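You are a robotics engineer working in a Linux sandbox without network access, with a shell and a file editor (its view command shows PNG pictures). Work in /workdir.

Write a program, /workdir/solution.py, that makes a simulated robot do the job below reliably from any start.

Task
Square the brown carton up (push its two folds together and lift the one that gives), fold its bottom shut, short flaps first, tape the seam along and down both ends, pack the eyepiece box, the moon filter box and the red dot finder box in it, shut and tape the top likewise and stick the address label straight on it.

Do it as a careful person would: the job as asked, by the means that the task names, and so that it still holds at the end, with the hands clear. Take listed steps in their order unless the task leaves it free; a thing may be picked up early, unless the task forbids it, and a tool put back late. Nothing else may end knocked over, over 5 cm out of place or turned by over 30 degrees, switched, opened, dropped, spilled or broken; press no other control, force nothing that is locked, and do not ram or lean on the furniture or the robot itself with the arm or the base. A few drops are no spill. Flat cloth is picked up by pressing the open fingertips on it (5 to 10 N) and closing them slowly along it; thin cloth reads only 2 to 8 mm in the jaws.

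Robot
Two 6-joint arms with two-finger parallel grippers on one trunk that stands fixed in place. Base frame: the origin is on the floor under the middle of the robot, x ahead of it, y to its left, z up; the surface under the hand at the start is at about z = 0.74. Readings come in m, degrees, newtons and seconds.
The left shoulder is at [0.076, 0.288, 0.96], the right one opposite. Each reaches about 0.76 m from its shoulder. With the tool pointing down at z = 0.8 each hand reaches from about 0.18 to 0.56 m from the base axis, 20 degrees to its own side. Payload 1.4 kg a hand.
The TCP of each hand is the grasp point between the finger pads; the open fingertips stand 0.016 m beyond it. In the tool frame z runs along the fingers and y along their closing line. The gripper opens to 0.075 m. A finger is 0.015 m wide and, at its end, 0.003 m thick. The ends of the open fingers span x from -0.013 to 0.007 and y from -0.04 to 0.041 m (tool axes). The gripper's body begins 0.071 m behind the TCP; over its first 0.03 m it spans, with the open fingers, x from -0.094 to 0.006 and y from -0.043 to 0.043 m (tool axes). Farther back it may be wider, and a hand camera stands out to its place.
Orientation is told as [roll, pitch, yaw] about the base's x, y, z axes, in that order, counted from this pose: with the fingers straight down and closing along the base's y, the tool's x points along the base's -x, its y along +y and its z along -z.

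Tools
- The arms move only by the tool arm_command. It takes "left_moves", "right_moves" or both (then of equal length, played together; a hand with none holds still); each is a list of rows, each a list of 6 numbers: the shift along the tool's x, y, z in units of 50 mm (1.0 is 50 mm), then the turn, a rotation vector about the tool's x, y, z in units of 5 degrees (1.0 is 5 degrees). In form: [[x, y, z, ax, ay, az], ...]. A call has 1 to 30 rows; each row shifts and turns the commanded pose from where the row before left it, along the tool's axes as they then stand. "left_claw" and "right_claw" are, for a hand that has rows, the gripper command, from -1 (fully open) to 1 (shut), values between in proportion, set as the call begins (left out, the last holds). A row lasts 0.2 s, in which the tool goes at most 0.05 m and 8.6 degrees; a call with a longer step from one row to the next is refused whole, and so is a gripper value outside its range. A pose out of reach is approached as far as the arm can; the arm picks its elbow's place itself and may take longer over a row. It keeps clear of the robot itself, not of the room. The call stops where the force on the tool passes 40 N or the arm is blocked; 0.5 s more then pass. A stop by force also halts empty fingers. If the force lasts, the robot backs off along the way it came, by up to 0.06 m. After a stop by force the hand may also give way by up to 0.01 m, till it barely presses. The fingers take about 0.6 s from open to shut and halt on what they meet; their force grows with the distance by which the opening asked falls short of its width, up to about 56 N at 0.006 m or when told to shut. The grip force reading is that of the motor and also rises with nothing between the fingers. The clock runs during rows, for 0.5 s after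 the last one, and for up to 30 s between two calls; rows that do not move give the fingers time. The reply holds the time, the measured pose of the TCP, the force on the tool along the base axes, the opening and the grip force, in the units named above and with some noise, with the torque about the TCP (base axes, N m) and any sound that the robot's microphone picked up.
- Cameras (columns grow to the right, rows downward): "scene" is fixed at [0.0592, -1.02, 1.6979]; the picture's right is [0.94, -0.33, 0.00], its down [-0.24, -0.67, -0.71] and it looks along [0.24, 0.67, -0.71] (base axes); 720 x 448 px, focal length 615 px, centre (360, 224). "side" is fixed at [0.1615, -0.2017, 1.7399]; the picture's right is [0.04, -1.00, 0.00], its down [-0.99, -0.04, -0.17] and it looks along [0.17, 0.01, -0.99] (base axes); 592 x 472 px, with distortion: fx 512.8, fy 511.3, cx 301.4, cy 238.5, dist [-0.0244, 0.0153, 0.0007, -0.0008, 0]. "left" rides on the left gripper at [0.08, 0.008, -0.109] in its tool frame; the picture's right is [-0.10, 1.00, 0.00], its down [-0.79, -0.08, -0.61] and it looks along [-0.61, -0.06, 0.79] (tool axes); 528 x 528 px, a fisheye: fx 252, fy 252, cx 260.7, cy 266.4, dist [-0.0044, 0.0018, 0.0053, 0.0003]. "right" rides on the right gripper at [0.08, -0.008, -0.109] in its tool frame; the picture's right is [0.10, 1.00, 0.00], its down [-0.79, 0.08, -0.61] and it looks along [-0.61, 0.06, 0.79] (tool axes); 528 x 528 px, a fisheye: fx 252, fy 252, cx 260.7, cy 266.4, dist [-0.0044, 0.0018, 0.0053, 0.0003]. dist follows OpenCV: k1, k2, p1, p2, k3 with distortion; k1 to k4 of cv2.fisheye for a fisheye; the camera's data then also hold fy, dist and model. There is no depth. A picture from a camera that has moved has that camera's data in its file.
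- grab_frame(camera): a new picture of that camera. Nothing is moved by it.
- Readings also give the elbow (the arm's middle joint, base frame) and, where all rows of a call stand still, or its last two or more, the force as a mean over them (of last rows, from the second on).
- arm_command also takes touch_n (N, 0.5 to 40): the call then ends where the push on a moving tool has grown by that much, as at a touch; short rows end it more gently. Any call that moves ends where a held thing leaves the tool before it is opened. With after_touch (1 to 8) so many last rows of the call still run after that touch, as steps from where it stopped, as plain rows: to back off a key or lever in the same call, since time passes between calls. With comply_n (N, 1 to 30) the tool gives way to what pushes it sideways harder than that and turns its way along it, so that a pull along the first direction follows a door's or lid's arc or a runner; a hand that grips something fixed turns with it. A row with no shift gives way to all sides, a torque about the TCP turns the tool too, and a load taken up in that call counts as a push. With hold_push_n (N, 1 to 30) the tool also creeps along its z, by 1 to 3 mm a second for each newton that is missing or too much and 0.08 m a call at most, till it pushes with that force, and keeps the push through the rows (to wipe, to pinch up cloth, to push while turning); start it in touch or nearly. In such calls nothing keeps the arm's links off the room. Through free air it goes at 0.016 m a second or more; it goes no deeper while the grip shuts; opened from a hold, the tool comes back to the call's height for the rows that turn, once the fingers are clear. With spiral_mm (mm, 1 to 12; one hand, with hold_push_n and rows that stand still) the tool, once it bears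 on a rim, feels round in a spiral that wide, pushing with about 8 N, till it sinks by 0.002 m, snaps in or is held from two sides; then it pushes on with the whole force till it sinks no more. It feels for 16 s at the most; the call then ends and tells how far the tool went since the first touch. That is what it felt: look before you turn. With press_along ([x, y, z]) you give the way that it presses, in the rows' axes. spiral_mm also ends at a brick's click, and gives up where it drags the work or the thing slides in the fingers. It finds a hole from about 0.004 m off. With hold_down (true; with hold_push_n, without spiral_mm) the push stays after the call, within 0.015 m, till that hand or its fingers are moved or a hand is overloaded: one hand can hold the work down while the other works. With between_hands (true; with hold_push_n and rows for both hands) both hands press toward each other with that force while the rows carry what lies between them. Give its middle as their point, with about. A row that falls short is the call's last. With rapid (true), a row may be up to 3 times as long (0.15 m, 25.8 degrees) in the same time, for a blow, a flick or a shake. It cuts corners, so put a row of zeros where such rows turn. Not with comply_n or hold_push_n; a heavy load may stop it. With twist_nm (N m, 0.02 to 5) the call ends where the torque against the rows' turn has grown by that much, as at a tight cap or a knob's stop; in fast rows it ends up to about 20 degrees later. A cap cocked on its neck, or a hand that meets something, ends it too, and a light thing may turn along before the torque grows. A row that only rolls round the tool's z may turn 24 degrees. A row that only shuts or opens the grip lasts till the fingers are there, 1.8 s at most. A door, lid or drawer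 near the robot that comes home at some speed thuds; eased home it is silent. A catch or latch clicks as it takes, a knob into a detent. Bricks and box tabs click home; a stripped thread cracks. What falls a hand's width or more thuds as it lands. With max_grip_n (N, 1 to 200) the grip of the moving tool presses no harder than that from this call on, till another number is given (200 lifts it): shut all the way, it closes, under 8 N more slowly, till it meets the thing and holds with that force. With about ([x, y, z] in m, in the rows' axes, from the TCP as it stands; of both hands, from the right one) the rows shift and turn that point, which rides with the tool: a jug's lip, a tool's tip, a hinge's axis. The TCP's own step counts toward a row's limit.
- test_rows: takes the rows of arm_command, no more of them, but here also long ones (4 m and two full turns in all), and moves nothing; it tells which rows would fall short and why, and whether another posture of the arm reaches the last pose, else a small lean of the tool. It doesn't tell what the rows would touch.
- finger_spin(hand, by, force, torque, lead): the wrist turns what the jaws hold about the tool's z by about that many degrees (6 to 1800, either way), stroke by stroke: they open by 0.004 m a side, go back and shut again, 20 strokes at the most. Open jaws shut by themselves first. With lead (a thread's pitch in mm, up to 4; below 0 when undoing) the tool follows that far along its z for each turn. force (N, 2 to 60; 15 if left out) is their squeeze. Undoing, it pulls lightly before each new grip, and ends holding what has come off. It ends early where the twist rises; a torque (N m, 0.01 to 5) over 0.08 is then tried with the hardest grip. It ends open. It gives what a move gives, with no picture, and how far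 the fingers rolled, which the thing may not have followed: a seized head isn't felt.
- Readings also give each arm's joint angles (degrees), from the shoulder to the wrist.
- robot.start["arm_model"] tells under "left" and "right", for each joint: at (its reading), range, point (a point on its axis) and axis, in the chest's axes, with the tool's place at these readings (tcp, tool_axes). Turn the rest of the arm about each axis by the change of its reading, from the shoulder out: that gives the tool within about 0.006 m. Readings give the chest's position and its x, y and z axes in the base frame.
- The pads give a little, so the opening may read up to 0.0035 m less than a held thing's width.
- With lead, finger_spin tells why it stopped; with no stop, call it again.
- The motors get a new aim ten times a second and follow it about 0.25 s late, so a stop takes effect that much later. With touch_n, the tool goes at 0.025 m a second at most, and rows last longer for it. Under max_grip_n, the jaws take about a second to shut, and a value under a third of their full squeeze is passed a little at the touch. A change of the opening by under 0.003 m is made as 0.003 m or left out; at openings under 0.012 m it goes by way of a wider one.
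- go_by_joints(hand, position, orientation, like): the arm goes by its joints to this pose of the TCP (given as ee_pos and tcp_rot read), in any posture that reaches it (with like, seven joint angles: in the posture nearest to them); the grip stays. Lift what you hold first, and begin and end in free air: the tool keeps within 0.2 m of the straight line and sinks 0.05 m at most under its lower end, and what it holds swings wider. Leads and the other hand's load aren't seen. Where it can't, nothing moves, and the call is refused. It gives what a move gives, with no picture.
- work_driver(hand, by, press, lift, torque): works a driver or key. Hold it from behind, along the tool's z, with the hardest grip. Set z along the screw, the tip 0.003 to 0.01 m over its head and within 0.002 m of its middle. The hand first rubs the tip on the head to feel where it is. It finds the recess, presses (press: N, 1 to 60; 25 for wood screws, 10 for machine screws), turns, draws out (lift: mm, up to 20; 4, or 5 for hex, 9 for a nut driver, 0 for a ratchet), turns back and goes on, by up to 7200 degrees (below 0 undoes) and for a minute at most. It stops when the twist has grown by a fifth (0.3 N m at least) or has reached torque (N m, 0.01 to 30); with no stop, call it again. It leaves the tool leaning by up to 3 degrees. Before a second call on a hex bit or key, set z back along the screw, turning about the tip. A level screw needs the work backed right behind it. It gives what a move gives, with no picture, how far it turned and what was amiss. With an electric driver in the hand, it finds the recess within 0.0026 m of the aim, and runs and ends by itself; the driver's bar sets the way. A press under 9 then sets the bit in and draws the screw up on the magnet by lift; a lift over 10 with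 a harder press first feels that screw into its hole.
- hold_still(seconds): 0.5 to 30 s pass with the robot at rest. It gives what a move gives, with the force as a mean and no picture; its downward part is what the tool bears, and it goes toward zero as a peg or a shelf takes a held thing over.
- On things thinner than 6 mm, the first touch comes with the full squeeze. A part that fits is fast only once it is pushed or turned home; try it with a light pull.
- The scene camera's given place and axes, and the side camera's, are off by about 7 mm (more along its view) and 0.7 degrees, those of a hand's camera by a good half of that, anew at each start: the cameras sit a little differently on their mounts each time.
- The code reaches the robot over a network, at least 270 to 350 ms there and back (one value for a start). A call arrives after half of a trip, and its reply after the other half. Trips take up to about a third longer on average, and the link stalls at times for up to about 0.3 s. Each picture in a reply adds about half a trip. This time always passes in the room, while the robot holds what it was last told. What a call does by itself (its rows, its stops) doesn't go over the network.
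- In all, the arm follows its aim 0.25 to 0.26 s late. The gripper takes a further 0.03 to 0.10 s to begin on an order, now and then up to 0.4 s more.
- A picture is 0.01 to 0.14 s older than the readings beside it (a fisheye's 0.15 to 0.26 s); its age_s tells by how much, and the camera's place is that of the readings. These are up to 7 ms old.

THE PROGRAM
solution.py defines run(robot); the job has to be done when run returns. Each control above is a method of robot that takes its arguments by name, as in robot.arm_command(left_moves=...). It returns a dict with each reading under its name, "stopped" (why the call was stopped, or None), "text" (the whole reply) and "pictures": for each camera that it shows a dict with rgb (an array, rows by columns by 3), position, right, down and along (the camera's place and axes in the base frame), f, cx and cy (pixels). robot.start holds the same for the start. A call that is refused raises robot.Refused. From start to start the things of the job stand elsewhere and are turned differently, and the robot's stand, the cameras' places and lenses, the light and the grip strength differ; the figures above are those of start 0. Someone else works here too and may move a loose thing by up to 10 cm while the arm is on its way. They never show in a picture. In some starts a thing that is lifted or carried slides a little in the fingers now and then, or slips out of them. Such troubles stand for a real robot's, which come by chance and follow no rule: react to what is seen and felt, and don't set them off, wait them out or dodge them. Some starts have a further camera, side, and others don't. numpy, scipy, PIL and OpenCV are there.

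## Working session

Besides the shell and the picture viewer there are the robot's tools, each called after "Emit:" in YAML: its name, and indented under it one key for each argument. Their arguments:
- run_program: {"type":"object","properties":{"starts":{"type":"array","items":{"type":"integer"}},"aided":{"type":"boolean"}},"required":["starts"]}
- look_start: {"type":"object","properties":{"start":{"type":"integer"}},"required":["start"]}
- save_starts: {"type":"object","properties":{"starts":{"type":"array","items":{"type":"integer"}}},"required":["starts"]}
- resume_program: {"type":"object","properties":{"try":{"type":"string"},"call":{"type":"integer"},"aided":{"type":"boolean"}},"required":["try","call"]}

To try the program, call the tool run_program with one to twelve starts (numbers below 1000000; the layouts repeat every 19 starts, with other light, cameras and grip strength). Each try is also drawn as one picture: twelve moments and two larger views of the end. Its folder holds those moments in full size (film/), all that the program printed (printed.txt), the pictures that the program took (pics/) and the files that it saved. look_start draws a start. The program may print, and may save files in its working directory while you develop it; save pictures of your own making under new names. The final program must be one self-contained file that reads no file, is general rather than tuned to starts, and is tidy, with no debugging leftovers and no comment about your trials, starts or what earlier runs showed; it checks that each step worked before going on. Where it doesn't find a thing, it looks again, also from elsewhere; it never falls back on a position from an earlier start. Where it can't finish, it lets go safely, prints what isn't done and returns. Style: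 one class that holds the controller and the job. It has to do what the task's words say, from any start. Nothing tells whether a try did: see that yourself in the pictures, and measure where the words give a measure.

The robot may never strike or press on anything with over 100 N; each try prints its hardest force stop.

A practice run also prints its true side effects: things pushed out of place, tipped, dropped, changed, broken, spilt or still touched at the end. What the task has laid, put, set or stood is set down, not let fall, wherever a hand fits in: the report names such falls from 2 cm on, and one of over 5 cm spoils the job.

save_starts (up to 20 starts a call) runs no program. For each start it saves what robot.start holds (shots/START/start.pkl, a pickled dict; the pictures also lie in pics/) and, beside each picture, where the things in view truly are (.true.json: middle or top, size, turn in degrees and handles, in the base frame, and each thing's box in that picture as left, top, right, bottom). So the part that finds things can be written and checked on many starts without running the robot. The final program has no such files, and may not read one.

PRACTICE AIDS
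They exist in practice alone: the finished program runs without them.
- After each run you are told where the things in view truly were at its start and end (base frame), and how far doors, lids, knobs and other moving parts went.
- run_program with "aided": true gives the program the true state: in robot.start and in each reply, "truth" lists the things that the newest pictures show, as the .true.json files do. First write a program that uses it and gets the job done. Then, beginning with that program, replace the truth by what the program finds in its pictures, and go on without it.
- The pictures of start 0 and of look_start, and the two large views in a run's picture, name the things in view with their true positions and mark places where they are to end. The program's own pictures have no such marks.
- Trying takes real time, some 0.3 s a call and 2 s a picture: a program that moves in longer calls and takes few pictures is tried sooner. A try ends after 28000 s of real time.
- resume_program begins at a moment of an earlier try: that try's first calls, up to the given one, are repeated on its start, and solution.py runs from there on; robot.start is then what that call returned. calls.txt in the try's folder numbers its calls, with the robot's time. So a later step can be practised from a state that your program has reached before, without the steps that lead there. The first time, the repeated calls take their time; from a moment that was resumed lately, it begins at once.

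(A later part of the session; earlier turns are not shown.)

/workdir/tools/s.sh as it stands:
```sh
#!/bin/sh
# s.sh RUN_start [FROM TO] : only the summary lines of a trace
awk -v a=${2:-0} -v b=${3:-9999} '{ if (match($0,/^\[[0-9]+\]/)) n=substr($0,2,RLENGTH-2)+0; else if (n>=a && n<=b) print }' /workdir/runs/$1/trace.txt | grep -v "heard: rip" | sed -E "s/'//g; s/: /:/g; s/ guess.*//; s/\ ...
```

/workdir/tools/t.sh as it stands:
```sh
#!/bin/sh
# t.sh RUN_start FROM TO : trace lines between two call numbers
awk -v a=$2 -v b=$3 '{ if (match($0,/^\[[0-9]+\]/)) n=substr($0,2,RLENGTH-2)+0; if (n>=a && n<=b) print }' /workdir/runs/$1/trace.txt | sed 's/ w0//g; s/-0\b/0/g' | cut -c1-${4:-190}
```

```bash
cd /workdir; cat dev/devjob.py | head -120; tools/s.sh 074_start7 90 560 150
```

```text
"""Development wrapper: logging, saved views, checkpoints."""
import sys, os, pickle, time, json
sys.path.insert(0,'/workdir/dev')
from job import *
np.set_printoptions(precision=3,suppress=True,linewidth=200)
def mm(v,k=1000): return ','.join(f'{x*k:.0f}' for x in np.ravel(v))
class Dev(Job):
    def __init__(s,robot):
        s.fake=type(robot).__name__=='Fake'; s.n=0; s.T={}; s.last={}; s.t0=time.process_time(); s.w0=time.time(); s.stage=None; s.scores=[]
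        s.resumed=robot.start.get('time',1)>0.01 and os.path.exists('/workdir/dev/resume.txt')
        if s.resumed:
            tr,n=open('/workdir/dev/resume.txt').read().split(); s.__dict__.update(pickle.load(open(f'/workdir/runs/{tr}/state{n}.pkl','rb'))); s.robot=robot; s.last={}
            s.fake=type(robot).__name__=='Fake'; s.t0=time.process_time(); s.w0=time.time()
            if 'left_ee_pos' in robot.start: s.reading=robot.start
            [s.__dict__.setdefault(k,v) for k,v in dict(load=None,begun=(),failed=(),packed=[]).items()]
        else: super().__init__(robot)
        s.absorb(s.reading); s.changes()
    def absorb(s,r):
        s.seen=[]
        for t in r.get('truth') or []: k=t['name'].replace('brown carton ',''); s.T[k]=t; s.seen.append(k)
    def call(s,control,**k):
        r=super().call(control,**k); s.n+=1; s.absorb(r)
        if not s.fake:
            with open('log.pkl','ab') as f: pickle.dump((s.n,control,dict(s.aim),{k:v for k,v in r.items() if k!='pictures'}),f)
            if control=='arm_command':
                s.note(s.state(),False)
                for l in r['text'].split('\n'):
                    if not l.startswith(('time','left_','right_','chest','left joints allow','right joints allow','stops so far')): s.note('     > '+l[:200],'rip' not in l)
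        return r
    def note(s,txt,show=True):
        if show and (s.fake or txt.startswith(('UNFIN','CRASH','  label'))): print(txt)
        if not s.fake:
            with open('trace.txt','a') as f: f.write(txt+'\n')
    def caller(s):
        f=sys._getframe(1); o=[]
        while f: o.append(f.f_code.co_name); f=f.f_back
        return [n for n in o if n not in('caller','state','call','move','follow','carry_on','<genexpr>','withdraw','begin','approach','<dictcomp>')][0][:6]
    def state(s):
        o=f'[{s.n}] {s.reading["time"]:.0f} {s.caller()}'
        for h in HANDS:
            a=s.arm(h); e=forward(h,s.read_joints(h)).tcp-forward(h,s.aim[h]).tcp
            o+=f' |{h[0]} {mm(a.tcp)} e{mm(e)} F{mm(s.reading[h+"_force"],1)} w{s.reading[h+"_grip_width"]*1000:.0f}'
        for h in HANDS:
            H=s.hands[h].held; nm=H and (H.parts is gun_parts and 'red tape gun' or H.colour is None and 'address label' or [k for k,v in GOODS.items() if v[1]==H.colour][:1] and [k for k,v in GOODS.items() if v[1]==H.colour][0])
            if nm and nm in s.seen:
                a=s.arm(h); t=s.T[nm]; o+=' held '+mm((vec(*t['centre'])-a.tcp)@a.axes-H.centre)
                if 'handles' in t: o+=' hd '+mm((vec(*t['handles'][0])-a.tcp)@a.axes-H.centre-H.axes@vec(-.093,-.018,0))
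        return o+' '+s.changes()
    def changes(s):
        o=[]
        for k in s.seen:
            t=s.T[k]
            if k in('inside','back wall') or 'centre' not in t: continue
            v=(round(t['now']),) if 'now' in t else (*[round(x*1000) for x in t['centre']],round(t.get('yaw',0)),t.get('tilt',0))
            n='W' if k.endswith('wall') else (k[0]+k.split()[1][0].upper() if 'now' in t else {'brown carton':'C','red tape gun':'G'}.get(k,k[:5]))
            key=n if n=='W' else k
            if key not in s.last: s.last[key]=v
            if max(abs(a-b) for a,b in zip(v,s.last[key]))>1: o.append(n+'='+','.join(map(str,v))); s.last[key]=v
        return ' '.join(o)
    def view(s,camera):
        v=super().view(camera)
        if not s.fake:
            os.makedirs('my',exist_ok=True); p=dict(s.reading['pictures'][camera]); cv2.imwrite(f'my/{s.n:03d}_{camera}.png',p.pop('rgb')[...,::-1])
            pickle.dump((p,v.joints,v.readings,{k:s.T[k] for k in s.seen},s.things),open(f'my/{s.n:03d}_{camera}.pkl','wb'))
        return v
    def mark(s,stage):
        s.stage=stage; s.note(f'== {s.n} {stage} t={s.reading["time"]:.0f} cpu={time.process_time()-s.t0:.0f} wall={time.time()-s.w0:.0f}')
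        s.save()
    def save(s):
        if s.fake and isinstance(s.stage,int): os.makedirs('/tmp/dry',exist_ok=True); pickle.dump(s,open(f'/tmp/dry/{s.robot.n}_{s.stage}.pkl','wb'))
        if not s.fake: pickle.dump({k:({a:b for a,b in v.items() if a!='pictures'} if k=='reading' else v) for k,v in s.__dict__.items() if k not in('robot','located')},open(f'state{s.n}.pkl','wb'))
    def truth_carton(s):
        """centre, yaw and angles from the aided truth"""
        T=s.T; g=lambda k:vec(*T[k]['centre']); c=(g('brown carton')+g('back wall'))/2
        return c,T['brown carton']['yaw'],T['left wall']['now']
    def track(s,*g,**k):
        if s.fake:
            s.carton=g[0]; s.look(g[0].centre+.03*Z,k.get('sides',SIDES),k.get('away',.21)); return
        s.scores=[]
        try: return super().track(*g,**k)
        finally:
            try:
                c,yaw,W=s.truth_carton(); t=s.carton; fl={k[0]+k.split()[1][0].upper():round(v['now']) for k,v in s.T.items() if 'flap' in k and abs(v['now'])>4}
                s.note(f'  track {s.n} sc{mm(s.scores,100)} at {mm(t.centre)} y{t.yaw:.0f} err {mm(t.centre-c)} y{wrapped(t.yaw-yaw,180):.1f} W{t.state[6]:.0f}/{W:.0f} fl {mm(t.state[7:11],1)} {fl} guess {mm(t.centre-g[0].centre)} y{t.yaw-g[0].yaw:.0f}')
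            except Exception as e: s.note(f'  track ? {e!r}')
            s.save()
    def find(s,name,hand):
        if s.fake: s.look(s.things[name].centre,{hand:SIDES[hand]},.17); return
        try: super().find(name,hand)
        finally: s.cmp('find',name); s.save()
    def aim_at(s,name,reach):
        if s.fake: s.settle({reach:reach.steps[0]}); return s.things[name]
        r=None
        try: r=super().aim_at(name,reach); return r
        finally: s.cmp(f'stayed {r is not None}',name,f' aim {mm((s.located[0].centre-s.things[name].centre)[:2])} y{s.located[0].yaw-s.things[name].yaw:.0f}')
    def stow(s,name):
        if s.fake:
            s.find(name,LEFT); s.lower_in(name); s.track(s.carton,sides={LEFT:Z}); s.packed.append(ZERO); del s.things[name]; return
        try: super().stow(name)
        finally:
            c,yaw,W=s.truth_carton(); A=turn(Z,s.carton.yaw+wrapped(yaw-s.carton.yaw,180)); t=s.T[name]
            s.note(f"  stowed {s.n} {name[:3]} sc{s.located[1]*100:.0f} seen {mm(s.packed[-1][:2]) if s.packed else ''} true {mm(((vec(*t['centre'])-c)@A)[:2])} z{(t['centre'][2]-TABLE)*1000:.0f} y{wrapped(t['yaw']-yaw,90):.0f} t{t.get('tilt',0)}")
    def cmp(s,what,name,more=''):
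        t=s.things[name]; T=s.T.get({'gun':'red tape gun','feeder':'address label'}.get(name,name))
        s.note(f'  {what} {s.n} {name[:4]} sc{s.located[1]*100:.0f} at {mm(t.centre)} y{t.yaw:.0f}'+(f' err {mm(t.centre-T["centre"])} y{wrapped(t.yaw-T["yaw"],180):.1f}' if T else '')+more)
    def grip(s,hand,*a):
        r=super().grip(hand,*a)
        if s.fake and hand.held: s.reading[hand.name+'_grip_width']=r=hand.width
        return r
    def check_hold(s):
        if not s.fake: super().check_hold()
    def find_carton(s,*a):
        r=super().find_carton(*a); s.scores.append(r[1]); return r
    def sight(s,views):
        t=super().sight(views); loc=t.locate
        def locate(*a,**k): r=loc(*a,**k); s.located=r; return r
        t.locate=locate; return t
    def taped(s):
        if s.fake: s.track(s.carton); return True
        red=Sight.redder; L=[]
 track 94 sc60 at 482,-126,866 y129 err -1,4,0 y-0.0 W87/87 fl 0,55,-3,52 {lB:54, rB:54}
 94 bend l4.3/t36a160c-144 r0.5/t27a-110c-88
 > left hand out of reach, approached as far as the arm can:row 2 (row 2:the arm would meet the other arm; short by 0.015 m and 4.0 degrees)
 track 107 sc at 482,-126,866 y129 err -4,-5,0 y-0.0 W87/88 fl 0,93,-3,93 {lB:149, rB:136}
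 let go at 107
 track 114 sc55 at 468,-110,866 y128 err -4,-0,0 y-0.2 W89/87 fl -1,96,-1,93 {lB:100, rB:85}
 114 bend l0.4/t36a129c136 r9.2/t45a-103c-144
 track 130 sc63 at 468,-105,866 y128 err -1,2,0 y-0.4 W88/87 fl 0,92,-1,87 {lB:93, rB:88}
== 130 3 t=279 
 130 bend l1.9/t54a112c148 r0.2/t36a-106c-54
 track 148 sc62 at 464,-108,866 y128 err -3,1,0 y-0.4 W88/87 fl 49,92,0,89 {lB:93, bB:49, rB:90}
 148 bend r1.3/t27a-170c-48 l0.1/t45a116c174
 track 165 sc66 at 477,-114,866 y130 err -3,1,0 y-0.8 W92/91 fl 49,93,50,88 {lB:93, fB:50, bB:49, rB:88}
== 165 4 t=331 
 find 168 gun sc68 at 558,-513,769 y-1 err -3,-2,0 y0.5
 168 park l0.6/t18a150c-164
 169 take r2.4/t0a-180c180
 stayed True 175 gun sc68 at 558,-513,769 y-1 err -3,-2,0 y0.5 aim 1,1 y-1
 179 put rinf/t1a153c-180
 find 189 gun sc59 at 505,-491,769 y56 err -5,1,0 y-0.2
 189 park l0.0/t18a150c-164
 190 take r3.0/t10a-180c-0
 stayed True 194 gun sc70 at 505,-491,769 y56 err -5,1,0 y-0.2 aim 2,-0 y-0
 198 lay_ta r1.4/t10a177c0 l0.9/t30a130c130
 lineup 204 sc55,53 seen 4,3,-2 turn -1,-0,-1 true 3,6,1
 204 lay_ta l0.9/t30a130c130
 let go at 217
 > heard:snap
 218 put rinf/t10a177c0
 track 230 sc64 at 446,-102,866 y119 err -2,2,0 y-0.7 W92/91 fl 90,90,89,90 {lB:93, fB:90, bB:90, rB:90}
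 swing to 480,-140,866 y129
 230 swing l1.2/t54a101c61 r0.4/t54a-101c72
 track 243 sc61 at 485,-139,866 y126 err -1,-2,0 y-1.0 W92/91 fl 89,90,88,90 {lB:93, fB:90, bB:90, rB:90}
 find 246 gun sc61 at 498,-491,769 y56 err -5,1,0 y0.3
 246 park l0.4/t18a180c76
 247 take r0.1/t10a-180c-0
 stayed True 252 gun sc67 at 498,-491,769 y56 err -5,1,0 y0.3 aim 3,-2 y-1
 257 lay_ta r1.4/t10a179c-0 l7.3/t36a126c126
 lineup 264 sc44,52 seen 18,-1,3 turn 3,1,3 true 1,8,0
 264 lay_ta l7.3/t36a126c126
 lineup 280 sc53,43 seen -31,4,-6 turn -1,1,-1 true 4,4,2
 280 lay_ta l5.3/t72a81c30
 edge 290 bias 11,-10,-0
 > right hand out of reach, approached as far as the arm can:row 1 (row 1:the arm would meet the other arm; short by 0.006 m and 2.0 degrees)
 > right hand out of reach, approached as far as the arm can:row 1 (row 1:the arm would meet the other arm; short by 0.004 m and 4.0 degrees)
 > right hand out of reach, approached as far as the arm can:row 1 (row 1:the arm would meet the other arm; short by 0.009 m and 3.0 degrees)
 > heard:snap
 > right hand out of reach, approached as far as the arm can:row 5 (row 5:the arm would meet the other arm; short by 0.01 m and 1.0 degrees)
 296 put rinf/t10a179c-0
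 track 310 sc62 at 490,-135,866 y127 err -2,-0,0 y-0.2 W91/91 fl 88,90,89,90 {lB:93, fB:90, bB:90, rB:91, bT:4}
 taped 83,79,75,70,62,52,52,0,0,0
 let go at 310
 track 315 sc60 at 489,-134,866 y127 err -3,1,0 y-0.2 W91/91 fl 88,90,90,90 {lB:93, fB:90, bB:90, rB:91, bT:4}
 find 318 gun sc59 at 491,-496,769 y56 err -5,1,0 y0.4
 318 park l1.0/t18a150c-179
 319 take r6.1/t10a-180c-0
 stayed True 325 gun sc68 at 491,-496,769 y56 err -5,1,0 y0.4 aim 1,-0 y-0
 331 lay_ta r7.4/t10a178c0 l6.8/t36a127c127
 lineup 338 sc39,52 seen 3,2,4 turn -0,0,-0 true 5,6,1
 338 lay_ta l6.8/t36a127c127
 lineup 355 sc49,42 seen -27,6,-2 turn -2,1,-0 true 4,8,2
 355 lay_ta l4.0/t72a81c30
 edge 365 bias 6,-14,-1
 > right hand out of reach, approached as far as the arm can:row 1 (row 1:the arm would meet the other arm; short by 0.008 m and 3.0 degrees)
 > right hand out of reach, approached as far as the arm can:row 1 (row 1:the arm would meet the other arm; short by 0.006 m and 4.0 degrees)
 > right hand out of reach, approached as far as the arm can:row 1 (row 1:the arm would meet the other arm; short by 0.009 m and 2.0 degrees)
 > heard:snap
 > right hand out of reach, approached as far as the arm can:row 5 (row 5:the arm would meet the other arm; short by 0.008 m and 1.0 degrees)
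 > left hand out of reach, approached as far as the arm can:row 6 (row 6:the arm would meet the other arm; short by 0.016 m and 1.0 degrees)
 371 put rinf/t10a178c0
 track 385 sc62 at 497,-129,866 y128 err -2,2,0 y-0.4 W92/91 fl 90,90,90,90 {lB:93, fB:90, bB:90, rB:90, bT:7}
 taped 82,81,74,69,63,57,55,0,0,1
 let go at 385
 track 390 sc57 at 496,-129,866 y128 err -3,1,0 y-0.3 W91/91 fl 90,90,87,90 {lB:93, fB:90, bB:90, rB:90, bT:7}
 find 393 gun sc58 at 477,-500,769 y56 err -6,2,0 y0.4
 393 park l0.7/t18a180c76
 394 take r12.1/t10a-180c-0
 stayed True 400 gun sc69 at 477,-500,769 y56 err -6,2,0 y0.4 aim 4,-1 y-0
 405 lay_ta r13.3/t10a180c-0 l7.4/t36a128c128
 lineup 410 sc41,50 seen -8,2,1 turn -1,0,-1 true 3,5,1
 410 lay_ta l7.4/t36a128c128
 lineup 427 sc53,58 seen -4,5,1 turn 0,-0,-1 true 4,6,3
 427 lay_ta l5.4/t81a85c36
 edge 436 bias -9,-2,-2
 > heard:snap
 442 put rinf/t10a180c-0
 track 453 sc59 at 497,-131,866 y128 err -4,0,0 y-0.4 W91/91 fl 90,90,90,90 {lB:93, fB:90, bB:90, rB:90, bT:7}
 taped 67,63,57,49,53,57,64,57,61,56
== 453 5 t=841 
 swing to 520,-140,818 y-80
 453 swing l0.6/t54a112c-171 r2.6/t72a-109c-179
 track 473 sc60,18 at 518,-137,818 y-81 err -4,0,-0 y0.2 W89/91 fl 0,0,0,0 {lB:92, fB:90, bB:90, rB:90, bT:6}
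== 473 6 t=904 
 473 stand_ l4.1/t35a-0c-0 r0.4/t27a-150c78
 track 488 sc63,25 at 484,-31,793 y153 err -1,3,1 y-0.6 W90/91 fl 1,3,4,-0 {lB:90, fB:90, bB:90, rB:90, bT:6}
== 488 7 t=950 
 find 491 eyep sc80 at 459,297,771 y80 err -3,0,0 y0.5
 491 park r0.7/t18a180c90
 492 take l2.6/t13a-90c90
 stayed True 496 eyep sc79 at 459,297,771 y80 err -3,0,0 y0.5 aim -1,-1 y-0
 500 lower_ l1.2/t13a-89c90
 stayed True 505 cart sc54 at 484,-31,793 y153 aim -1,-1 y-1
 track 513 sc69 at 482,-34,793 y154 err -3,-0,1 y-0.0 W89/91 fl -0,3,6,-1 {lB:90, fB:90, bB:90, rB:90, bT:6}
 stowed 513 eye sc45 seen 3,21 true 4,20 z26 y-1 t0
== 513 8 t=988 
 find 516 moon sc78 at 446,227,762 y80 err -3,-1,0 y0.5
 516 park r0.0/t18a180c90
 517 take l5.7/t8a-90c90
 stayed True 522 moon sc67 at 446,227,762 y80 err -3,-1,0 y0.5 aim -0,1 y-0
 526 lower_ l5.9/t8a-90c90
 stayed True 532 cart sc64 at 482,-34,793 y154 aim -0,-0 y0
 track 542 sc70 at 481,-33,793 y154 err -2,0,1 y-0.1 W89/91 fl -0,3,7,-0 {lB:90, fB:90, bB:90, rB:90, bT:6}
 stowed 542 moo sc11 seen 3,21 true -54,40 z20 y0 t0
 let go at 542
 track 547 sc66 at 481,-34,793 y154 err -2,-1,1 y-0.1 W89/91 fl -1,2,8,0 {lB:90, fB:90, bB:90, rB:90, bT:6}
 find 558 moon sc5 at 508,-92,781 y154 err -6,1,21 y0.2
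 stowed 558 moo sc5 seen 3,21 true -54,40 z20 y0 t0
 let go at 558
 track 563 sc65 at 481,-34,793 y154 err -2,-1,1 y-0.3 W89/91 fl -1,1,8,0 {lB:90, fB:90, bB:90, rB:90, bT:6}
```

```bash
cd /workdir; tools/t.sh 074_start7 198 219 200; echo; tools/t.sh 074_start7 280 297 200
```

```text
[198] 386 take |l 332,262,1029 e2,2,-5 F0,0,-1 |r 493,-541,817 e-14,-5,-33 F-2,-1,-6 w22 held -2,2,-1 hd -1,1,-2 G=509,-493,822,55,1
  198 lay_ta r1.4/t10a177c0 l0.9/t30a130c130
[199] 392 travel |l 433,-62,1009 e-4,3,2 F-2,3,-2 w72 |r 618,-273,1128 e4,-5,-41 F0,0,-5 w22 held 0,-2,-7 hd 0,-4,-8 G=617,-288,1076,125,91
[200] 393 settle |l 432,-62,1010 e-4,3,2 F-2,1,-1 w72 |r 618,-273,1129 e4,-5,-41 F2,0,-3 w22 held 1,-1,-6 hd 0,-4,-7 
[201] 394 settle |l 432,-62,1010 e-4,3,2 F-2,2,0 w72 |r 618,-273,1130 e5,-6,-40 F3,0,-4 w22 held 1,-2,-6 hd 1,-4,-7 
[202] 396 travel |l 443,-146,1117 e1,-2,-14 F1,-1,0 w72 |r 618,-272,1130 e5,-5,-40 F2,0,-4 w22 held 1,-2,-6 hd 0,-4,-7 
  lineup 204 sc55,53 seen 4,3,-2 turn -1,0,-1 true 3,6,1
  204 lay_ta l0.9/t30a130c130
[205] 400 travel |l 434,-62,1007 e1,-2,7 F-4,2,-2 w72 |r 618,-272,1130 e4,-5,-40 F2,-1,-3 w22 held 1,-3,-6 hd 0,-4,-8 
[206] 402 settle |l 434,-62,1007 e1,-2,7 F-1,1,0 w72 |r 614,-268,1051 e-8,-1,-23 F0,0,-3 w22 held 0,-1,-6 hd -1,-3,-8 G=613,-282,999,122,92
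[207] 403 settle |l 435,-62,1009 e0,1,1 F-4,3,-2 w72 |r 616,-270,1042 e-8,1,-28 F0,0,-4 w22 held -1,-1,-5 hd -1,-3,-7 G=615,-283,991,124,91
[208] 404 settle |l 435,-63,1010 e0,1,4 F-2,3,-1 w72 |r 617,-270,1046 e-9,0,-31 F-3,1,-5 w22 held 0,0,-5 hd -1,-3,-6 G=616,-283,994,124,91
[209] 407 lay_ta |l 430,-61,946 e12,-15,40 F2,0,9 w72 |r 618,-270,1046 e-9,0,-31 F-2,1,-5 w22 held 0,0,-5 hd 0,-3,-6 bB=78 fB=77
[210] 409 lay_ta |l 429,-59,934 e35,-38,76 F0,-1,19 w53 |r 618,-270,1046 e-9,1,-31 F-3,0,-4 w22 held -1,0,-6 hd -1,-3,-7 bB=90 fB=90 rB=90
[211] 413 roll |l 429,-59,934 e35,-37,76 F-1,0,18 w53 |r 600,-251,1040 e36,-47,-4 F7,-7,-4 w22 held -1,-7,-8 hd -1,-5,-9 G=600,-269,988,127,91
[212] 415 roll |l 428,-57,935 e33,-36,76 F-1,1,18 w53 |r 603,-246,1064 e34,-45,-25 F4,-5,-4 w22 held -1,-6,-7 hd -1,-5,-8 C=421,-165,868,-49,90 G=603,-263,1012,126,91
     > heard: rip
[213] 416 roll |l 426,-56,935 e32,-35,76 F-2,0,18 w53 |r 601,-245,1088 e34,-41,-26 F4,-5,-5 w22 held 0,-7,-8 hd 0,-5,-9 C=420,-163,869,-49,90 G=601,-263,1035,127,91
     > heard: rip
[214] 418 roll |l 429,-58,934 e35,-37,75 F-1,1,16 w53 |r 605,-251,1092 e3,-8,-38 F0,0,-5 w22 held 1,-3,-6 hd 0,-2,-7 C=423,-166,866,-49,90 G=604,-265,1039,126,91
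[215] 420 roll_o |l 429,-58,934 e35,-37,75 F0,-1,17 w53 |r 595,-236,1115 e6,-6,-33 F4,-1,-3 w22 held 1,-2,-6 hd 1,-3,-7 G=595,-251,1062,121,91
[216] 422 roll |l 429,-58,934 e35,-37,75 F-1,1,18 w53 |r 596,-241,1105 e7,-11,12 F1,-2,-1 w22 held -1,-3,-6 hd -2,-3,-9 G=596,-258,1055,126,90 rB=92
     > heard: rip
[217] 424 roll |l 427,-57,935 e33,-35,76 F-2,1,20 w53 |r 566,-218,1087 e26,-39,-10 F7,-5,-4 w22 held 0,-6,-8 hd 1,-5,-8 C=421,-164,868,-49,90 G=568,-248,1040,-83,88
  let go at 217
[218] 426 let_go |l 421,-49,983 e0,-1,-12 F0,-1,0 w54 |r 551,-229,1129 e-2,2,-51 F1,0,-5 w22 held 0,0,-5 hd 1,-1,-6 C=382,-144,866,-60,90 G=553,-253,1081,-78,88 rB=90
     > heard: snap
  218 put rinf/t10a177c0
[219] 432 travel |l 421,-49,984 e0,-1,-11 F1,-1,0 w54 |r 490,-539,827 e-4,-2,-9 F2,0,-4 w22 held 1,1,-2 hd 1,1,-2 G=505,-487,833,57,1

[281] 538 travel |l 533,-12,1006 e2,2,7 F-4,1,-1 |r 539,-211,1118 e8,-2,23 F1,-2,4 w22 held 0,2,-3 hd -1,1,-4 
[282] 541 roll |l 532,-12,1005 e1,1,6 F-2,0,-1 |r 477,-112,1124 e11,-1,35 F2,1,4 w22 held 0,1,-4 hd 0,1,-4 G=487,-142,1080,-51,91
     > heard: rip, rip
[283] 543 roll |l 532,-12,1005 e1,1,6 F-2,0,-1 |r 421,-40,1115 e5,0,32 F0,0,3 w22 held 1,2,-4 hd 1,2,-5 G=437,-78,1078,-53,91
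     > heard: rip, rip
[284] 545 roll |l 532,-12,1005 e1,1,6 F-2,0,0 |r 386,17,1096 e8,-4,29 F0,-1,3 w22 held 2,1,-4 hd 2,2,-4 G=406,-28,1069,-53,91
     > heard: rip
[285] 547 settle |l 489,-46,1004 e1,-1,-4 F3,-1,0 |r 386,18,1096 e8,-4,29 F0,-1,5 w22 held 2,1,-4 hd 2,2,-4 
[286] 550 lay_ta |l 486,-37,925 e31,-36,108 F-4,3,18 |r 386,18,1096 e8,-4,28 F1,-1,2 w22 held 2,1,-5 hd 2,2,-5 
[287] 551 roll |l 486,-37,926 e30,-36,108 F-1,1,17 |r 380,23,1094 e5,-4,12 F0,-2,0 w22 held 2,2,-4 hd 2,3,-5 G=399,-22,1068,-54,91
[288] 552 roll |l 486,-37,926 e30,-36,108 F-1,2,17 |r 373,30,1094 e5,-7,11 F0,-2,0 w22 held 2,2,-5 hd 2,3,-5 G=391,-16,1068,-55,90
     > heard: rip
[289] 554 roll |l 486,-37,926 e30,-36,108 F-1,1,16 |r 367,42,1094 e4,-6,11 F-1,-2,-1 w22 held 1,3,-4 hd 1,4,-5 G=385,-3,1067,-55,90
[290] 555 roll |l 485,-37,926 e30,-36,108 F-1,2,18 |r 356,53,1060 e0,-3,-23 F0,-1,-4 w22 held 3,4,-3 hd 2,5,-4 G=373,9,1030,-59,85
  edge 290 bias 11,-10,0
[291] 556 roll |l 486,-37,926 e30,-36,108 F-2,1,17 |r 356,53,1060 e4,-30,-25 F0,-1,-4 w22 held 3,4,-3 hd 3,5,-4 
     > right hand out of reach, approached as far as the arm can: row 1 (row 1: the arm would meet the other arm; short by 0.006 m and 2.0 degrees)
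[292] 557 roll |l 486,-37,926 e30,-36,108 F-2,1,17 |r 356,53,1060 e-21,2,-4 F-1,-1,-4 w22 held 3,4,-3 hd 3,5,-4 
     > right hand out of reach, approached as far as the arm can: row 1 (row 1: the arm would meet the other arm; short by 0.004 m and 4.0 degrees)
[293] 558 roll |l 486,-37,926 e30,-36,108 F0,1,18 |r 356,53,1060 e-28,-1,60 F1,-2,-4 w22 held 3,4,-3 hd 3,5,-4 
     > right hand out of reach, approached as far as the arm can: row 1 (row 1: the arm would meet the other arm; short by 0.009 m and 3.0 degrees)
[294] 561 lay_ta |l 502,-26,923 e47,-24,106 F4,2,16 |r 422,29,1071 e-21,22,-26 F-7,1,-5 w22 held 1,10,-7 hd 0,9,-4 C=444,-173,866,-53,91 G=429,-3,1029,-58,89 bT=16
     > heard: snap
[295] 563 lay_ta |l 500,-27,924 e45,-25,106 F2,4,18 |r 403,58,1072 e15,-32,-15 F-4,-5,-6 w22 held 4,4,-7 hd 3,5,-3 C=442,-175,866,-53,91 G=415,15,1037,-59,90
     > right hand out of reach, approached as far as the arm can: row 5 (row 5: the arm would meet the other arm; short by 0.01 m and 1.0 degrees)
[296] 566 lay_ta |l 531,-11,1007 e-1,1,1 F-5,0,-2 |r 401,65,1083 e-2,6,11 F-1,0,-4 w22 held 2,6,-8 hd 1,6,-3 C=431,-183,866,-53,90 G=413,24,1047,-56,92 bT=4
  296 put rinf/t10a179c0
[297] 574 travel |l 532,-11,1008 e0,2,2 F-2,0,-1 |r 537,-505,841 e44,36,1 F-1,0,-4 w22 held 2,4,-3 hd 1,3,2 G=545,-451,853,64,11
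```

```bash
cd /workdir; tools/s.sh 074_start1 100 700 130 | grep -v "stayed\|park\| put \| take "
```

```text
 track 117 sc65 at 484,-202,866 y121 err -3,0,0 y0.8 W88/87 fl -1,95,-0,95 {lB:95, rB:95}
== 117 3 t=240 
 117 bend l8.0/t63a116c125 r0.3/t36a-137c-70
 > stopped in row 2 (left hand):the arm was blocked; the commanded pose is now the measured one
 track 134 sc59 at 469,-200,866 y124 err -0,3,0 y0.9 W86/88 fl 8,91,-0,97 {lB:92, bB:5, rB:90}
 let go at 134
 track 139 sc59 at 467,-204,866 y124 err -2,-1,0 y0.6 W87/88 fl 6,92,-0,96 {lB:92, bB:5, rB:90}
 139 bend l8.1/t63a116c-176 r0.8/t63a-111c-98
 > stopped in row 2 (left hand):the arm was blocked; the commanded pose is now the measured one
 track 156 sc60 at 458,-208,866 y124 err -2,0,0 y0.2 W88/87 fl 6,91,-0,98 {lB:92, bB:5, rB:90}
 let go at 156
 track 161 sc58 at 458,-207,866 y124 err -2,1,0 y0.2 W88/87 fl 5,89,-0,99 {lB:92, bB:5, rB:90}
 161 bend l9.6/t63a105c135 r1.2/t54a-135c-179
 > stopped in row 1 (left hand):the arm was blocked; the commanded pose is now the measured one
 > stopped in row 1 (left hand):the held thing left the tool; the commanded pose is now the measured one
 track 185 sc62 at 449,-219,866 y123 err -2,0,0 y0.6 W88/88 fl 19,91,1,101 {lB:92, bB:19, rB:90}
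 let go at 185
 track 190 sc62 at 449,-219,866 y123 err -2,0,0 y0.6 W88/88 fl 19,91,1,102 {lB:92, bB:19, rB:90}
 190 bend l7.8/t63a105c-165 r1.7/t54a-124c148
 track 211 sc58 at 447,-234,866 y120 err -1,-1,0 y0.0 W86/87 fl 53,89,2,104 {lB:92, bB:51, rB:90}
 211 bend r2.5/t45a154c96 l0.3/t63a105c-150
 track 227 sc64 at 454,-234,866 y120 err -1,-1,0 y0.6 W88/89 fl 53,90,42,103 {lB:92, fB:45, bB:51, rB:90}
== 227 4 t=407 
 find 230 gun sc53 at 523,-507,769 y-9 err -1,-0,0 y1.9
 find 250 gun sc60 at 495,-529,769 y36 err -0,3,0 y1.7
 261 lay_ta r1.6/t10a179c-0 l5.5/t48a120c120
 lineup 268 sc60,22 seen 13,1,-1 turn 1,0,-0 true 1,10,-1
 268 lay_ta l5.5/t48a120c120
 > stopped in row 9 (left hand):the arm was blocked (hand on something outside); the commanded pose is now the measured one
 let go at 281
 track 300 sc19,45,24,46 at 406,-151,866 y116 err -4,0,0 y0.9 W87/87 fl 88,90,89,90 {lB:92, fB:50, bB:52, rB:90}
 swing to 480,-200,866 y123
 300 swing l1.6/t45a103c37 r0.6/t72a-118c133
 track 315 sc48,47 at 479,-199,866 y117 err -2,-0,0 y0.1 W87/87 fl 88,90,89,90 {lB:92, fB:49, bB:52, rB:90}
 swing to 480,-200,866 y123
 315 swing l0.2/t45a116c40 r1.2/t72a-118c178
 track 333 sc45,45,49,49 at 485,-195,866 y120 err -4,1,0 y0.7 W88/87 fl 85,90,84,90 {lB:92, fB:49, bB:51, rB:90}
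 swing to 480,-200,866 y123
 333 swing l0.7/t54a135c45 r1.4/t63a-111c-172
 track 348 sc49,49 at 485,-192,866 y119 err -2,-0,0 y0.0 W88/87 fl 78,90,83,90 {lB:92, fB:49, bB:51, rB:90}
 swing to 480,-200,866 y123
 348 swing l0.3/t45a116c40 r1.3/t63a-111c-172
 track 367 sc46,46,48,48 at 482,-199,866 y122 err -4,-1,0 y0.6 W87/87 fl 77,90,85,90 {lB:92, fB:49, bB:51, rB:90}
 let go at 367
 track 372 sc48,48 at 482,-198,866 y121 err -4,-0,0 y0.3 W88/87 fl 79,90,86,90 {lB:92, fB:49, bB:51, rB:90}
 find 375 gun sc60 at 490,-532,769 y36 err -1,2,0 y0.9
 386 lay_ta r1.5/t10a-179c0 l8.7/t42a121c121
 lineup 392 sc44,49 seen -17,15,-4 turn -2,1,-1 true 6,12,-1
 392 lay_ta l8.7/t42a121c121
 lineup 409 sc61,26 seen 18,8,-2 turn 2,0,-2 true 3,12,1
 409 lay_ta l5.3/t81a85c152
 edge 419 bias -3,-9,4
 > right hand out of reach, approached as far as the arm can:row 2 (row 2:the arm would meet the other arm; short by 0.005 m and 2
 > heard:snap
 track 438 sc58 at 485,-196,866 y122 err -2,1,0 y-0.5 W87/87 fl 82,90,81,90 {lB:92, fB:90, bB:90, rB:90}
 taped 77,73,76,75,74,65,55,2,0,0
 let go at 438
 track 443 sc62 at 484,-197,866 y122 err -3,0,0 y-0.3 W88/87 fl 89,90,90,90 {lB:92, fB:90, bB:90, rB:90}
 find 446 gun sc57 at 497,-536,769 y36 err 1,2,0 y1.4
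 458 lay_ta r7.5/t10a179c0 l8.4/t42a122c122
 lineup 465 sc54,48 seen -11,11,-5 turn 2,-2,-1 true 3,10,-3
 465 lay_ta l8.4/t42a122c122
 lineup 483 sc56,21 seen 12,-7,-1 turn -1,-0,-0 true 7,11,-1
 483 lay_ta l4.6/t81a95c174
 edge 492 bias -10,-8,2
 > right hand out of reach, approached as far as the arm can:row 3 (row 3:the arm would meet the other arm; short by 0.004 m and 2
 > heard:snap
 track 510 sc58 at 488,-199,866 y122 err -3,1,0 y-0.3 W88/87 fl 90,90,80,90 {lB:92, fB:90, bB:90, rB:90}
 taped 80,79,78,77,74,66,56,46,46,59
== 510 5 t=960 
 swing to 490,-200,818 y-70
 510 swing l0.3/t54a101c-167 r1.5/t63a-111c82
 track 531 sc63,33 at 490,-206,818 y-68 err -2,-1,-0 y-0.9 W91/87 fl 0,0,0,0 {lB:91, fB:90, bB:90, rB:90}
== 531 6 t=1024 
 531 stand_ l3.9/t49a-0c-0 r0.2/t18a150c-120
 track 544 sc65,25 at 441,-149,793 y156 err -3,-1,1 y0.6 W93/87 fl -0,1,-0,-0 {lB:90, fB:90, bB:90, rB:90}
== 544 7 t=1064 
 find 547 eyep sc75 at 482,25,771 y-59 err -6,-0,0 y0.9
 find 566 eyep sc79 at 373,251,762 y-28 err -4,2,0 y0.9
 576 lower_ l8.5/t17a-89c90
 track 592 sc62 at 442,-147,793 y156 err -3,1,1 y0.6 W92/87 fl 1,0,-2,0 {lB:90, fB:90, bB:90, rB:90}
 stowed 592 eye sc73 seen 5,22 true 6,17 z26 y0 t0
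== 592 8 t=1143 
 find 595 moon sc64 at 446,85,762 y-59 err -5,2,0 y0.5
 606 lower_ l6.7/t8a87c-90
 track 622 sc60 at 440,-147,793 y154 err -2,0,1 y-0.9 W93/87 fl 1,0,-3,1 {lB:90, fB:90, bB:90, rB:90}
 stowed 622 moo sc35 seen -49,39 true -57,42 z20 y0 t0
== 622 9 t=1183 
 find 625 red sc81 at 412,144,769 y-59 err -3,1,0 y0.3
 635 lower_ l4.0/t17a90c-90
 track 650 sc69 at 439,-148,793 y155 err -4,-1,1 y0.2 W93/87 fl -1,1,2,1 {lB:90, fB:90, bB:90, rB:90}
 stowed 650 red sc65 seen -4,14 true -2,11 z68 y-3 t0
== 650 10 t=1219 
 swing to 480,-180,793 y120
 650 swing l2.5/t54a169c95 r7.3/t63a-100c174
 track 665 sc66 at 481,-174,793 y116 err -3,0,1 y-0.1 W93/87 fl 0,-0,2,1 {lB:90, fB:90, bB:90, rB:90}
 swing to 480,-180,793 y120
 665 swing l0.3/t45a116c40 r0.9/t63a-111c-172
 track 679 sc63 at 485,-176,793 y115 err -3,-0,1 y0.2 W93/87 fl -0,0,2,-0 {lB:90, fB:90, bB:90, rB:90}
 swing to 480,-180,793 y120
 679 swing l0.3/t45a116c40 r0.9/t63a-111c-172
 track 694 sc57 at 486,-176,793 y113 err -3,-0,1 y-0.0 W93/87 fl -0,0,2,0 {lB:90, fB:90, bB:90, rB:90}
 swing to 480,-180,793 y120
 694 swing l0.2/t45a116c40 r0.9/t63a-111c-172
```

```bash
cd /workdir; sed -n 60,200p src/a_geometry.py; tools/t.sh 074_start1 118 130 170
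```

```text
def wrapped(degrees, period=360):
    return (degrees + period / 2) % period - period / 2


def block(centre, size, axes=np.eye(3)):
    return Box(vec(*centre), vec(*size) / 2, axes)


def placed(boxes, origin, axes):
    return [Box(origin + axes @ box.centre, box.half, axes @ box.axes) for box in boxes]


def distance(points, boxes):
    """Signed distance from each point to the nearest box."""
    points = np.asarray(points, np.float32)
    nearest = np.full(points.shape[:-1], 1.0, np.float32)
    flat = points.reshape(-1, 3).T
    for centre, half, axes in boxes:
        beyond = np.abs(np.float32(axes.T) @ flat - np.float32(centre @ axes)[:, None]) - np.float32(half)[:, None]
        gap = np.sqrt((np.maximum(beyond, 0) ** 2).sum(0)) + np.minimum(beyond.max(0), 0)
        nearest = np.minimum(nearest, gap.reshape(nearest.shape))
    return nearest


def hidden(points, eye, boxes):
    """Whether a box stands between the eye and each point."""
    result = np.zeros(len(points), bool)
    for centre, half, axes in boxes:
        start, way = (eye - centre) @ axes, (points - eye) @ axes + 1e-12
        inner = np.maximum(half - 0.0002, 0)
        near, far = (-inner - start) / way, (inner - start) / way
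        enter, leave = np.minimum(near, far).max(1), np.maximum(near, far).min(1)
        result |= (enter < leave) & (enter < 1) & (leave > 0)
    return result


# ---------------------------------------------------------------- the arms

JOINT_RANGE = np.radians([[-148, 173], [-88, 118], [2, 175], [-88, 88], [2, 178], [-118, 118]])
JOINT_STIFFNESS = vec(80, 80, 80, 10, 10, 10)
UPPER_ARM, FOREARM, FOREARM_KINK = 0.264, 0.2522, np.radians(13.75)
TOOL_DOWN = np.diag([-1.0, 1.0, -1.0])
TIP = 0.016
OPEN = 0.075

Arm = namedtuple("Arm", "tcp axes pivots spindles")


def forward(hand, joints):
    """The tool's pose and each joint's place and axis, for one or many sets of joint angles."""
    side = SIDE[hand]
    q = np.moveaxis(joints, -1, 0)[..., None]
    out = X * np.cos(q[0]) - side * Y * np.sin(q[0])
    across = np.cross(Z, out)

    def pitched(angle):
        return out * np.sin(angle) + Z * np.cos(angle)

    base = vec(0.06, 0.3 * side, 0.96) + 0 * out
    shoulder = base + 0.02 * out
    elbow = shoulder + UPPER_ARM * pitched(q[1])
    wrist = elbow + FOREARM * pitched(q[1] + q[2] - FOREARM_KINK)
    link = pitched(q[1] + q[2] + q[3])
    head = wrist + 0.074 * link
    z = link * np.sin(q[4]) - side * across * np.cos(q[4])
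    unrolled = np.cross(across, link)
    x = unrolled * np.cos(q[5]) - side * np.cross(z, unrolled) * np.sin(q[5])
    return Arm(head + 0.1663 * z + 0.044 * x, np.stack([x, np.cross(z, x), z], -1),
               np.stack([base, shoulder, elbow, wrist, head, head], -2),
               np.stack([-side * Z + 0 * out, across, across, across, -side * unrolled, -side * z], -2))


def inverse(hand, tcp, axes):
    """Joint angles for one or many tool poses; NaN where the arm is too short."""
    side = SIDE[hand]
    x, z = axes[..., 0], axes[..., 2]
    head = tcp - 0.1663 * z - 0.044 * x - vec(0.06, 0.3 * side, 0.96)
    out = unit(head * vec(1, 1, 0))
    across = np.cross(Z, out)
    pitch = (np.arctan2(dot(z, out), z[..., 2]) + 1) % (2 * np.pi) - 1
    reach, rise = dot(head, out) - 0.02 - 0.074 * np.sin(pitch), head[..., 2] - 0.074 * np.cos(pitch)
    with np.errstate(invalid="ignore"):
        bend = np.arccos((reach ** 2 + rise ** 2 - UPPER_ARM ** 2 - FOREARM ** 2) / (2 * UPPER_ARM * FOREARM))
    lift = np.arctan2(reach, rise) - np.arctan2(FOREARM * np.sin(bend), UPPER_ARM + FOREARM * np.cos(bend))
    unrolled = np.cross(across, out * np.sin(pitch)[..., None] + Z * np.cos(pitch)[..., None])
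    return np.stack([-side * np.arctan2(out[..., 1], out[..., 0]), lift, bend + FOREARM_KINK,
                     pitch - lift - bend - FOREARM_KINK, np.arccos(np.clip(-side * dot(z, across), -1, 1)),
                     -side * np.arctan2(dot(x, np.cross(z, unrolled)), dot(x, unrolled))], -1)


def leeway(joints):
    """Degrees to the nearest joint limit or to the stretched elbow."""
    room = np.minimum(joints - JOINT_RANGE[:, 0], JOINT_RANGE[:, 1] - joints)
    room[..., 2] -= FOREARM_KINK + 0.1
    return np.degrees(np.nan_to_num(room.min(-1), nan=-1))


def levers(arm, point):
    """How fast a point on the hand moves with each joint."""
    return np.cross(arm.spindles, point[..., None, :] - arm.pivots)


def fingertip(axes, way, width=0.0):
    """The fingertips' foremost point along a way, from the TCP."""
    corners = [(x, y * (width / 2 + 0.003), TIP) for x in (-0.013, 0.007) for y in (-1, 1)]
    corners = vec(*corners) @ np.swapaxes(axes, -1, -2)
    weight = np.exp(corners @ unit(way) / 0.0007)[..., None]
    return (weight * corners).sum(-2) / weight.sum(-2)


def hand_spheres(hand, width):
    """Spheres (x, y, z, radius; tool frame) that fill the fingers, the gripper's body and the camera."""
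    spheres = []
    for depth, count in ((0.08, 2), (0.18, 3), (0.3, 3), (0.45, 4), (0.62, 4), (0.8, 5), (1.0, 5)):
        radius = 0.0015 + 0.0115 * depth
        for x, side in itertools.product(np.linspace(0.007 - radius, -0.007 - 0.080 * depth ** 1.25, count), (-1, 1)):
            spheres.append((x, side * (width / 2 + radius), 0.0145 - 0.0725 * depth, min(radius, 0.013 + 0.05 * x)))
    spheres += [(x, y, -0.074, 0.014) for x in np.linspace(-0.008, -0.081, 4) for y in np.linspace(-0.034, 0.034, 4)]
    spheres += [(-0.044, 0, z, 0.03) for z in (-0.1, -0.135, -0.17)]
    spheres += [(x, 0.008 * SIDE[hand], -0.113, 0.011) for x in np.linspace(0.005, 0.065, 6)]
    return vec(*spheres, (0.088, 0.008 * SIDE[hand], -0.117, 0.019))


def arm_spheres(hand, joints, tool):
    """Centres and radii of spheres that fill the whole arm, with the given ones on its tool."""
    arm = forward(hand, joints)
    base, shoulder, elbow, wrist, head, _ = np.moveaxis(arm.pivots, -2, 0)
    across, outward = arm.spindles[..., 1, :], SIDE[hand] * arm.spindles[..., 4, :]
    knee = elbow + 0.058 * np.cross(unit(wrist - elbow), across) + 0.014 * unit(wrist - elbow)
    hinge = (elbow + knee) / 2 + 0.02 * unit(wrist - elbow)
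    links = [(head + 0.045 * outward, head + 0.072 * outward, 2, 0.034), (wrist, head + 0.05 * outward, 2, 0.036),
             (knee, wrist, 7, 0.04), (hinge - 0.04 * across, hinge + 0.04 * across, 2, 0.05), (shoulder, elbow, 6, 0.045),
             (base - 0.045 * Z, base - 0.09 * Z, 2, 0.055)]
    centres = [np.linspace(start, end, count, axis=-2) for start, end, count, _ in links]
    radii = [np.full(count, radius) for _, _, count, radius in links]
    carried = arm.tcp[..., None, :] + tool[:, :3] @ np.swapaxes(arm.axes, -1, -2)
    return np.concatenate([carried] + centres, -2), np.concatenate([tool[:, 3]] + radii)


TRUNK = [block((0.03, 0, 0.8175), (0.284, 0.864, 0.079)), block((-0.045, 0, 1.3), (0.06, 0.06, 0.9))]

[118] 245 travel |l 548,-149,1016 e-2,2,7 F-4,3,-2 w30 |r 395,-269,973 e0,-3,7 F-1,-1,0 
[119] 247 settle |l 546,-151,974 e3,2,-13 F3,-3,1 w30 |r 397,-265,944 e-1,-1,7 F0,0,1 
[120] 248 settle |l 546,-150,982 e2,3,-9 F-1,2,-1 w30 |r 398,-264,940 e-5,-1,-1 F0,-1,0 
[121] 249 settle |l 547,-152,992 e2,2,-1 F-3,3,-1 w30 |r 401,-264,944 e-3,0,-2 F-2,-1,-1 
[122] 250 bend |l 523,-164,979 e26,13,-2 F2,2,0 w30 |r 417,-255,949 e-14,-7,-11 F-4,-2,0 C=417,-239,866,-58,90 fB=3 bB=4 lB=92 rB=90
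[122]   est 16 eff 0.0 bias 0,1,6
[123] 252 bend |l 513,-171,978 e50,21,20 F10,-1,3 w31 |r 413,-256,950 e-18,-11,-17 F-2,-4,0 C=412,-241,866,-59,90 bB=10
[123]   est 18 eff 0.9 bias -4,6,9
[124] 253 bend |l 511,-174,976 e54,24,26 F8,1,4 w31 |r 412,-257,949 e-16,-10,-15 F-5,-2,1 
[124]   est 19 eff 0.5 bias -7,8,12
[125] 255 bend |l 507,-176,975 e65,28,39 F3,7,2 w31 |r 412,-257,949 e-22,-15,-19 F-5,-3,0 C=409,-242,866,-59,90 fB=6 bB=14
[125]   est 21 eff 1.0 bias -9,10,14
[126] 256 bend |l 515,-175,979 e85,34,53 F1,1,0 w30 |r 404,-260,944 e-33,-22,-27 F-1,0,1 C=406,-244,866,-60,90 fB=1 bB=6
     > stopped in row 2 (left hand): the arm was blocked; the commanded pose is now the measured one
[128] 261 bend |l 533,-162,1008 e-10,-6,-2 F-5,3,-2 w30 |r 398,-264,968 e5,4,-2 F-1,1,-2 C=408,-242,866,-60,90
[129] 263 travel |l 431,-92,1062 e0,-2,-11 F2,-2,1 w30 |r 384,-213,1087 e2,2,4 F-1,0,-1 C=403,-242,866,-57,90
  track 134 sc59 at 469,-200,866 y124 err 0,3,0 y0.9 W86/88 fl 8,91,0,97 {'lB': 92, 'bB': 5, 'rB': 90} guess -15,2,0 y3
  let go at 134
```

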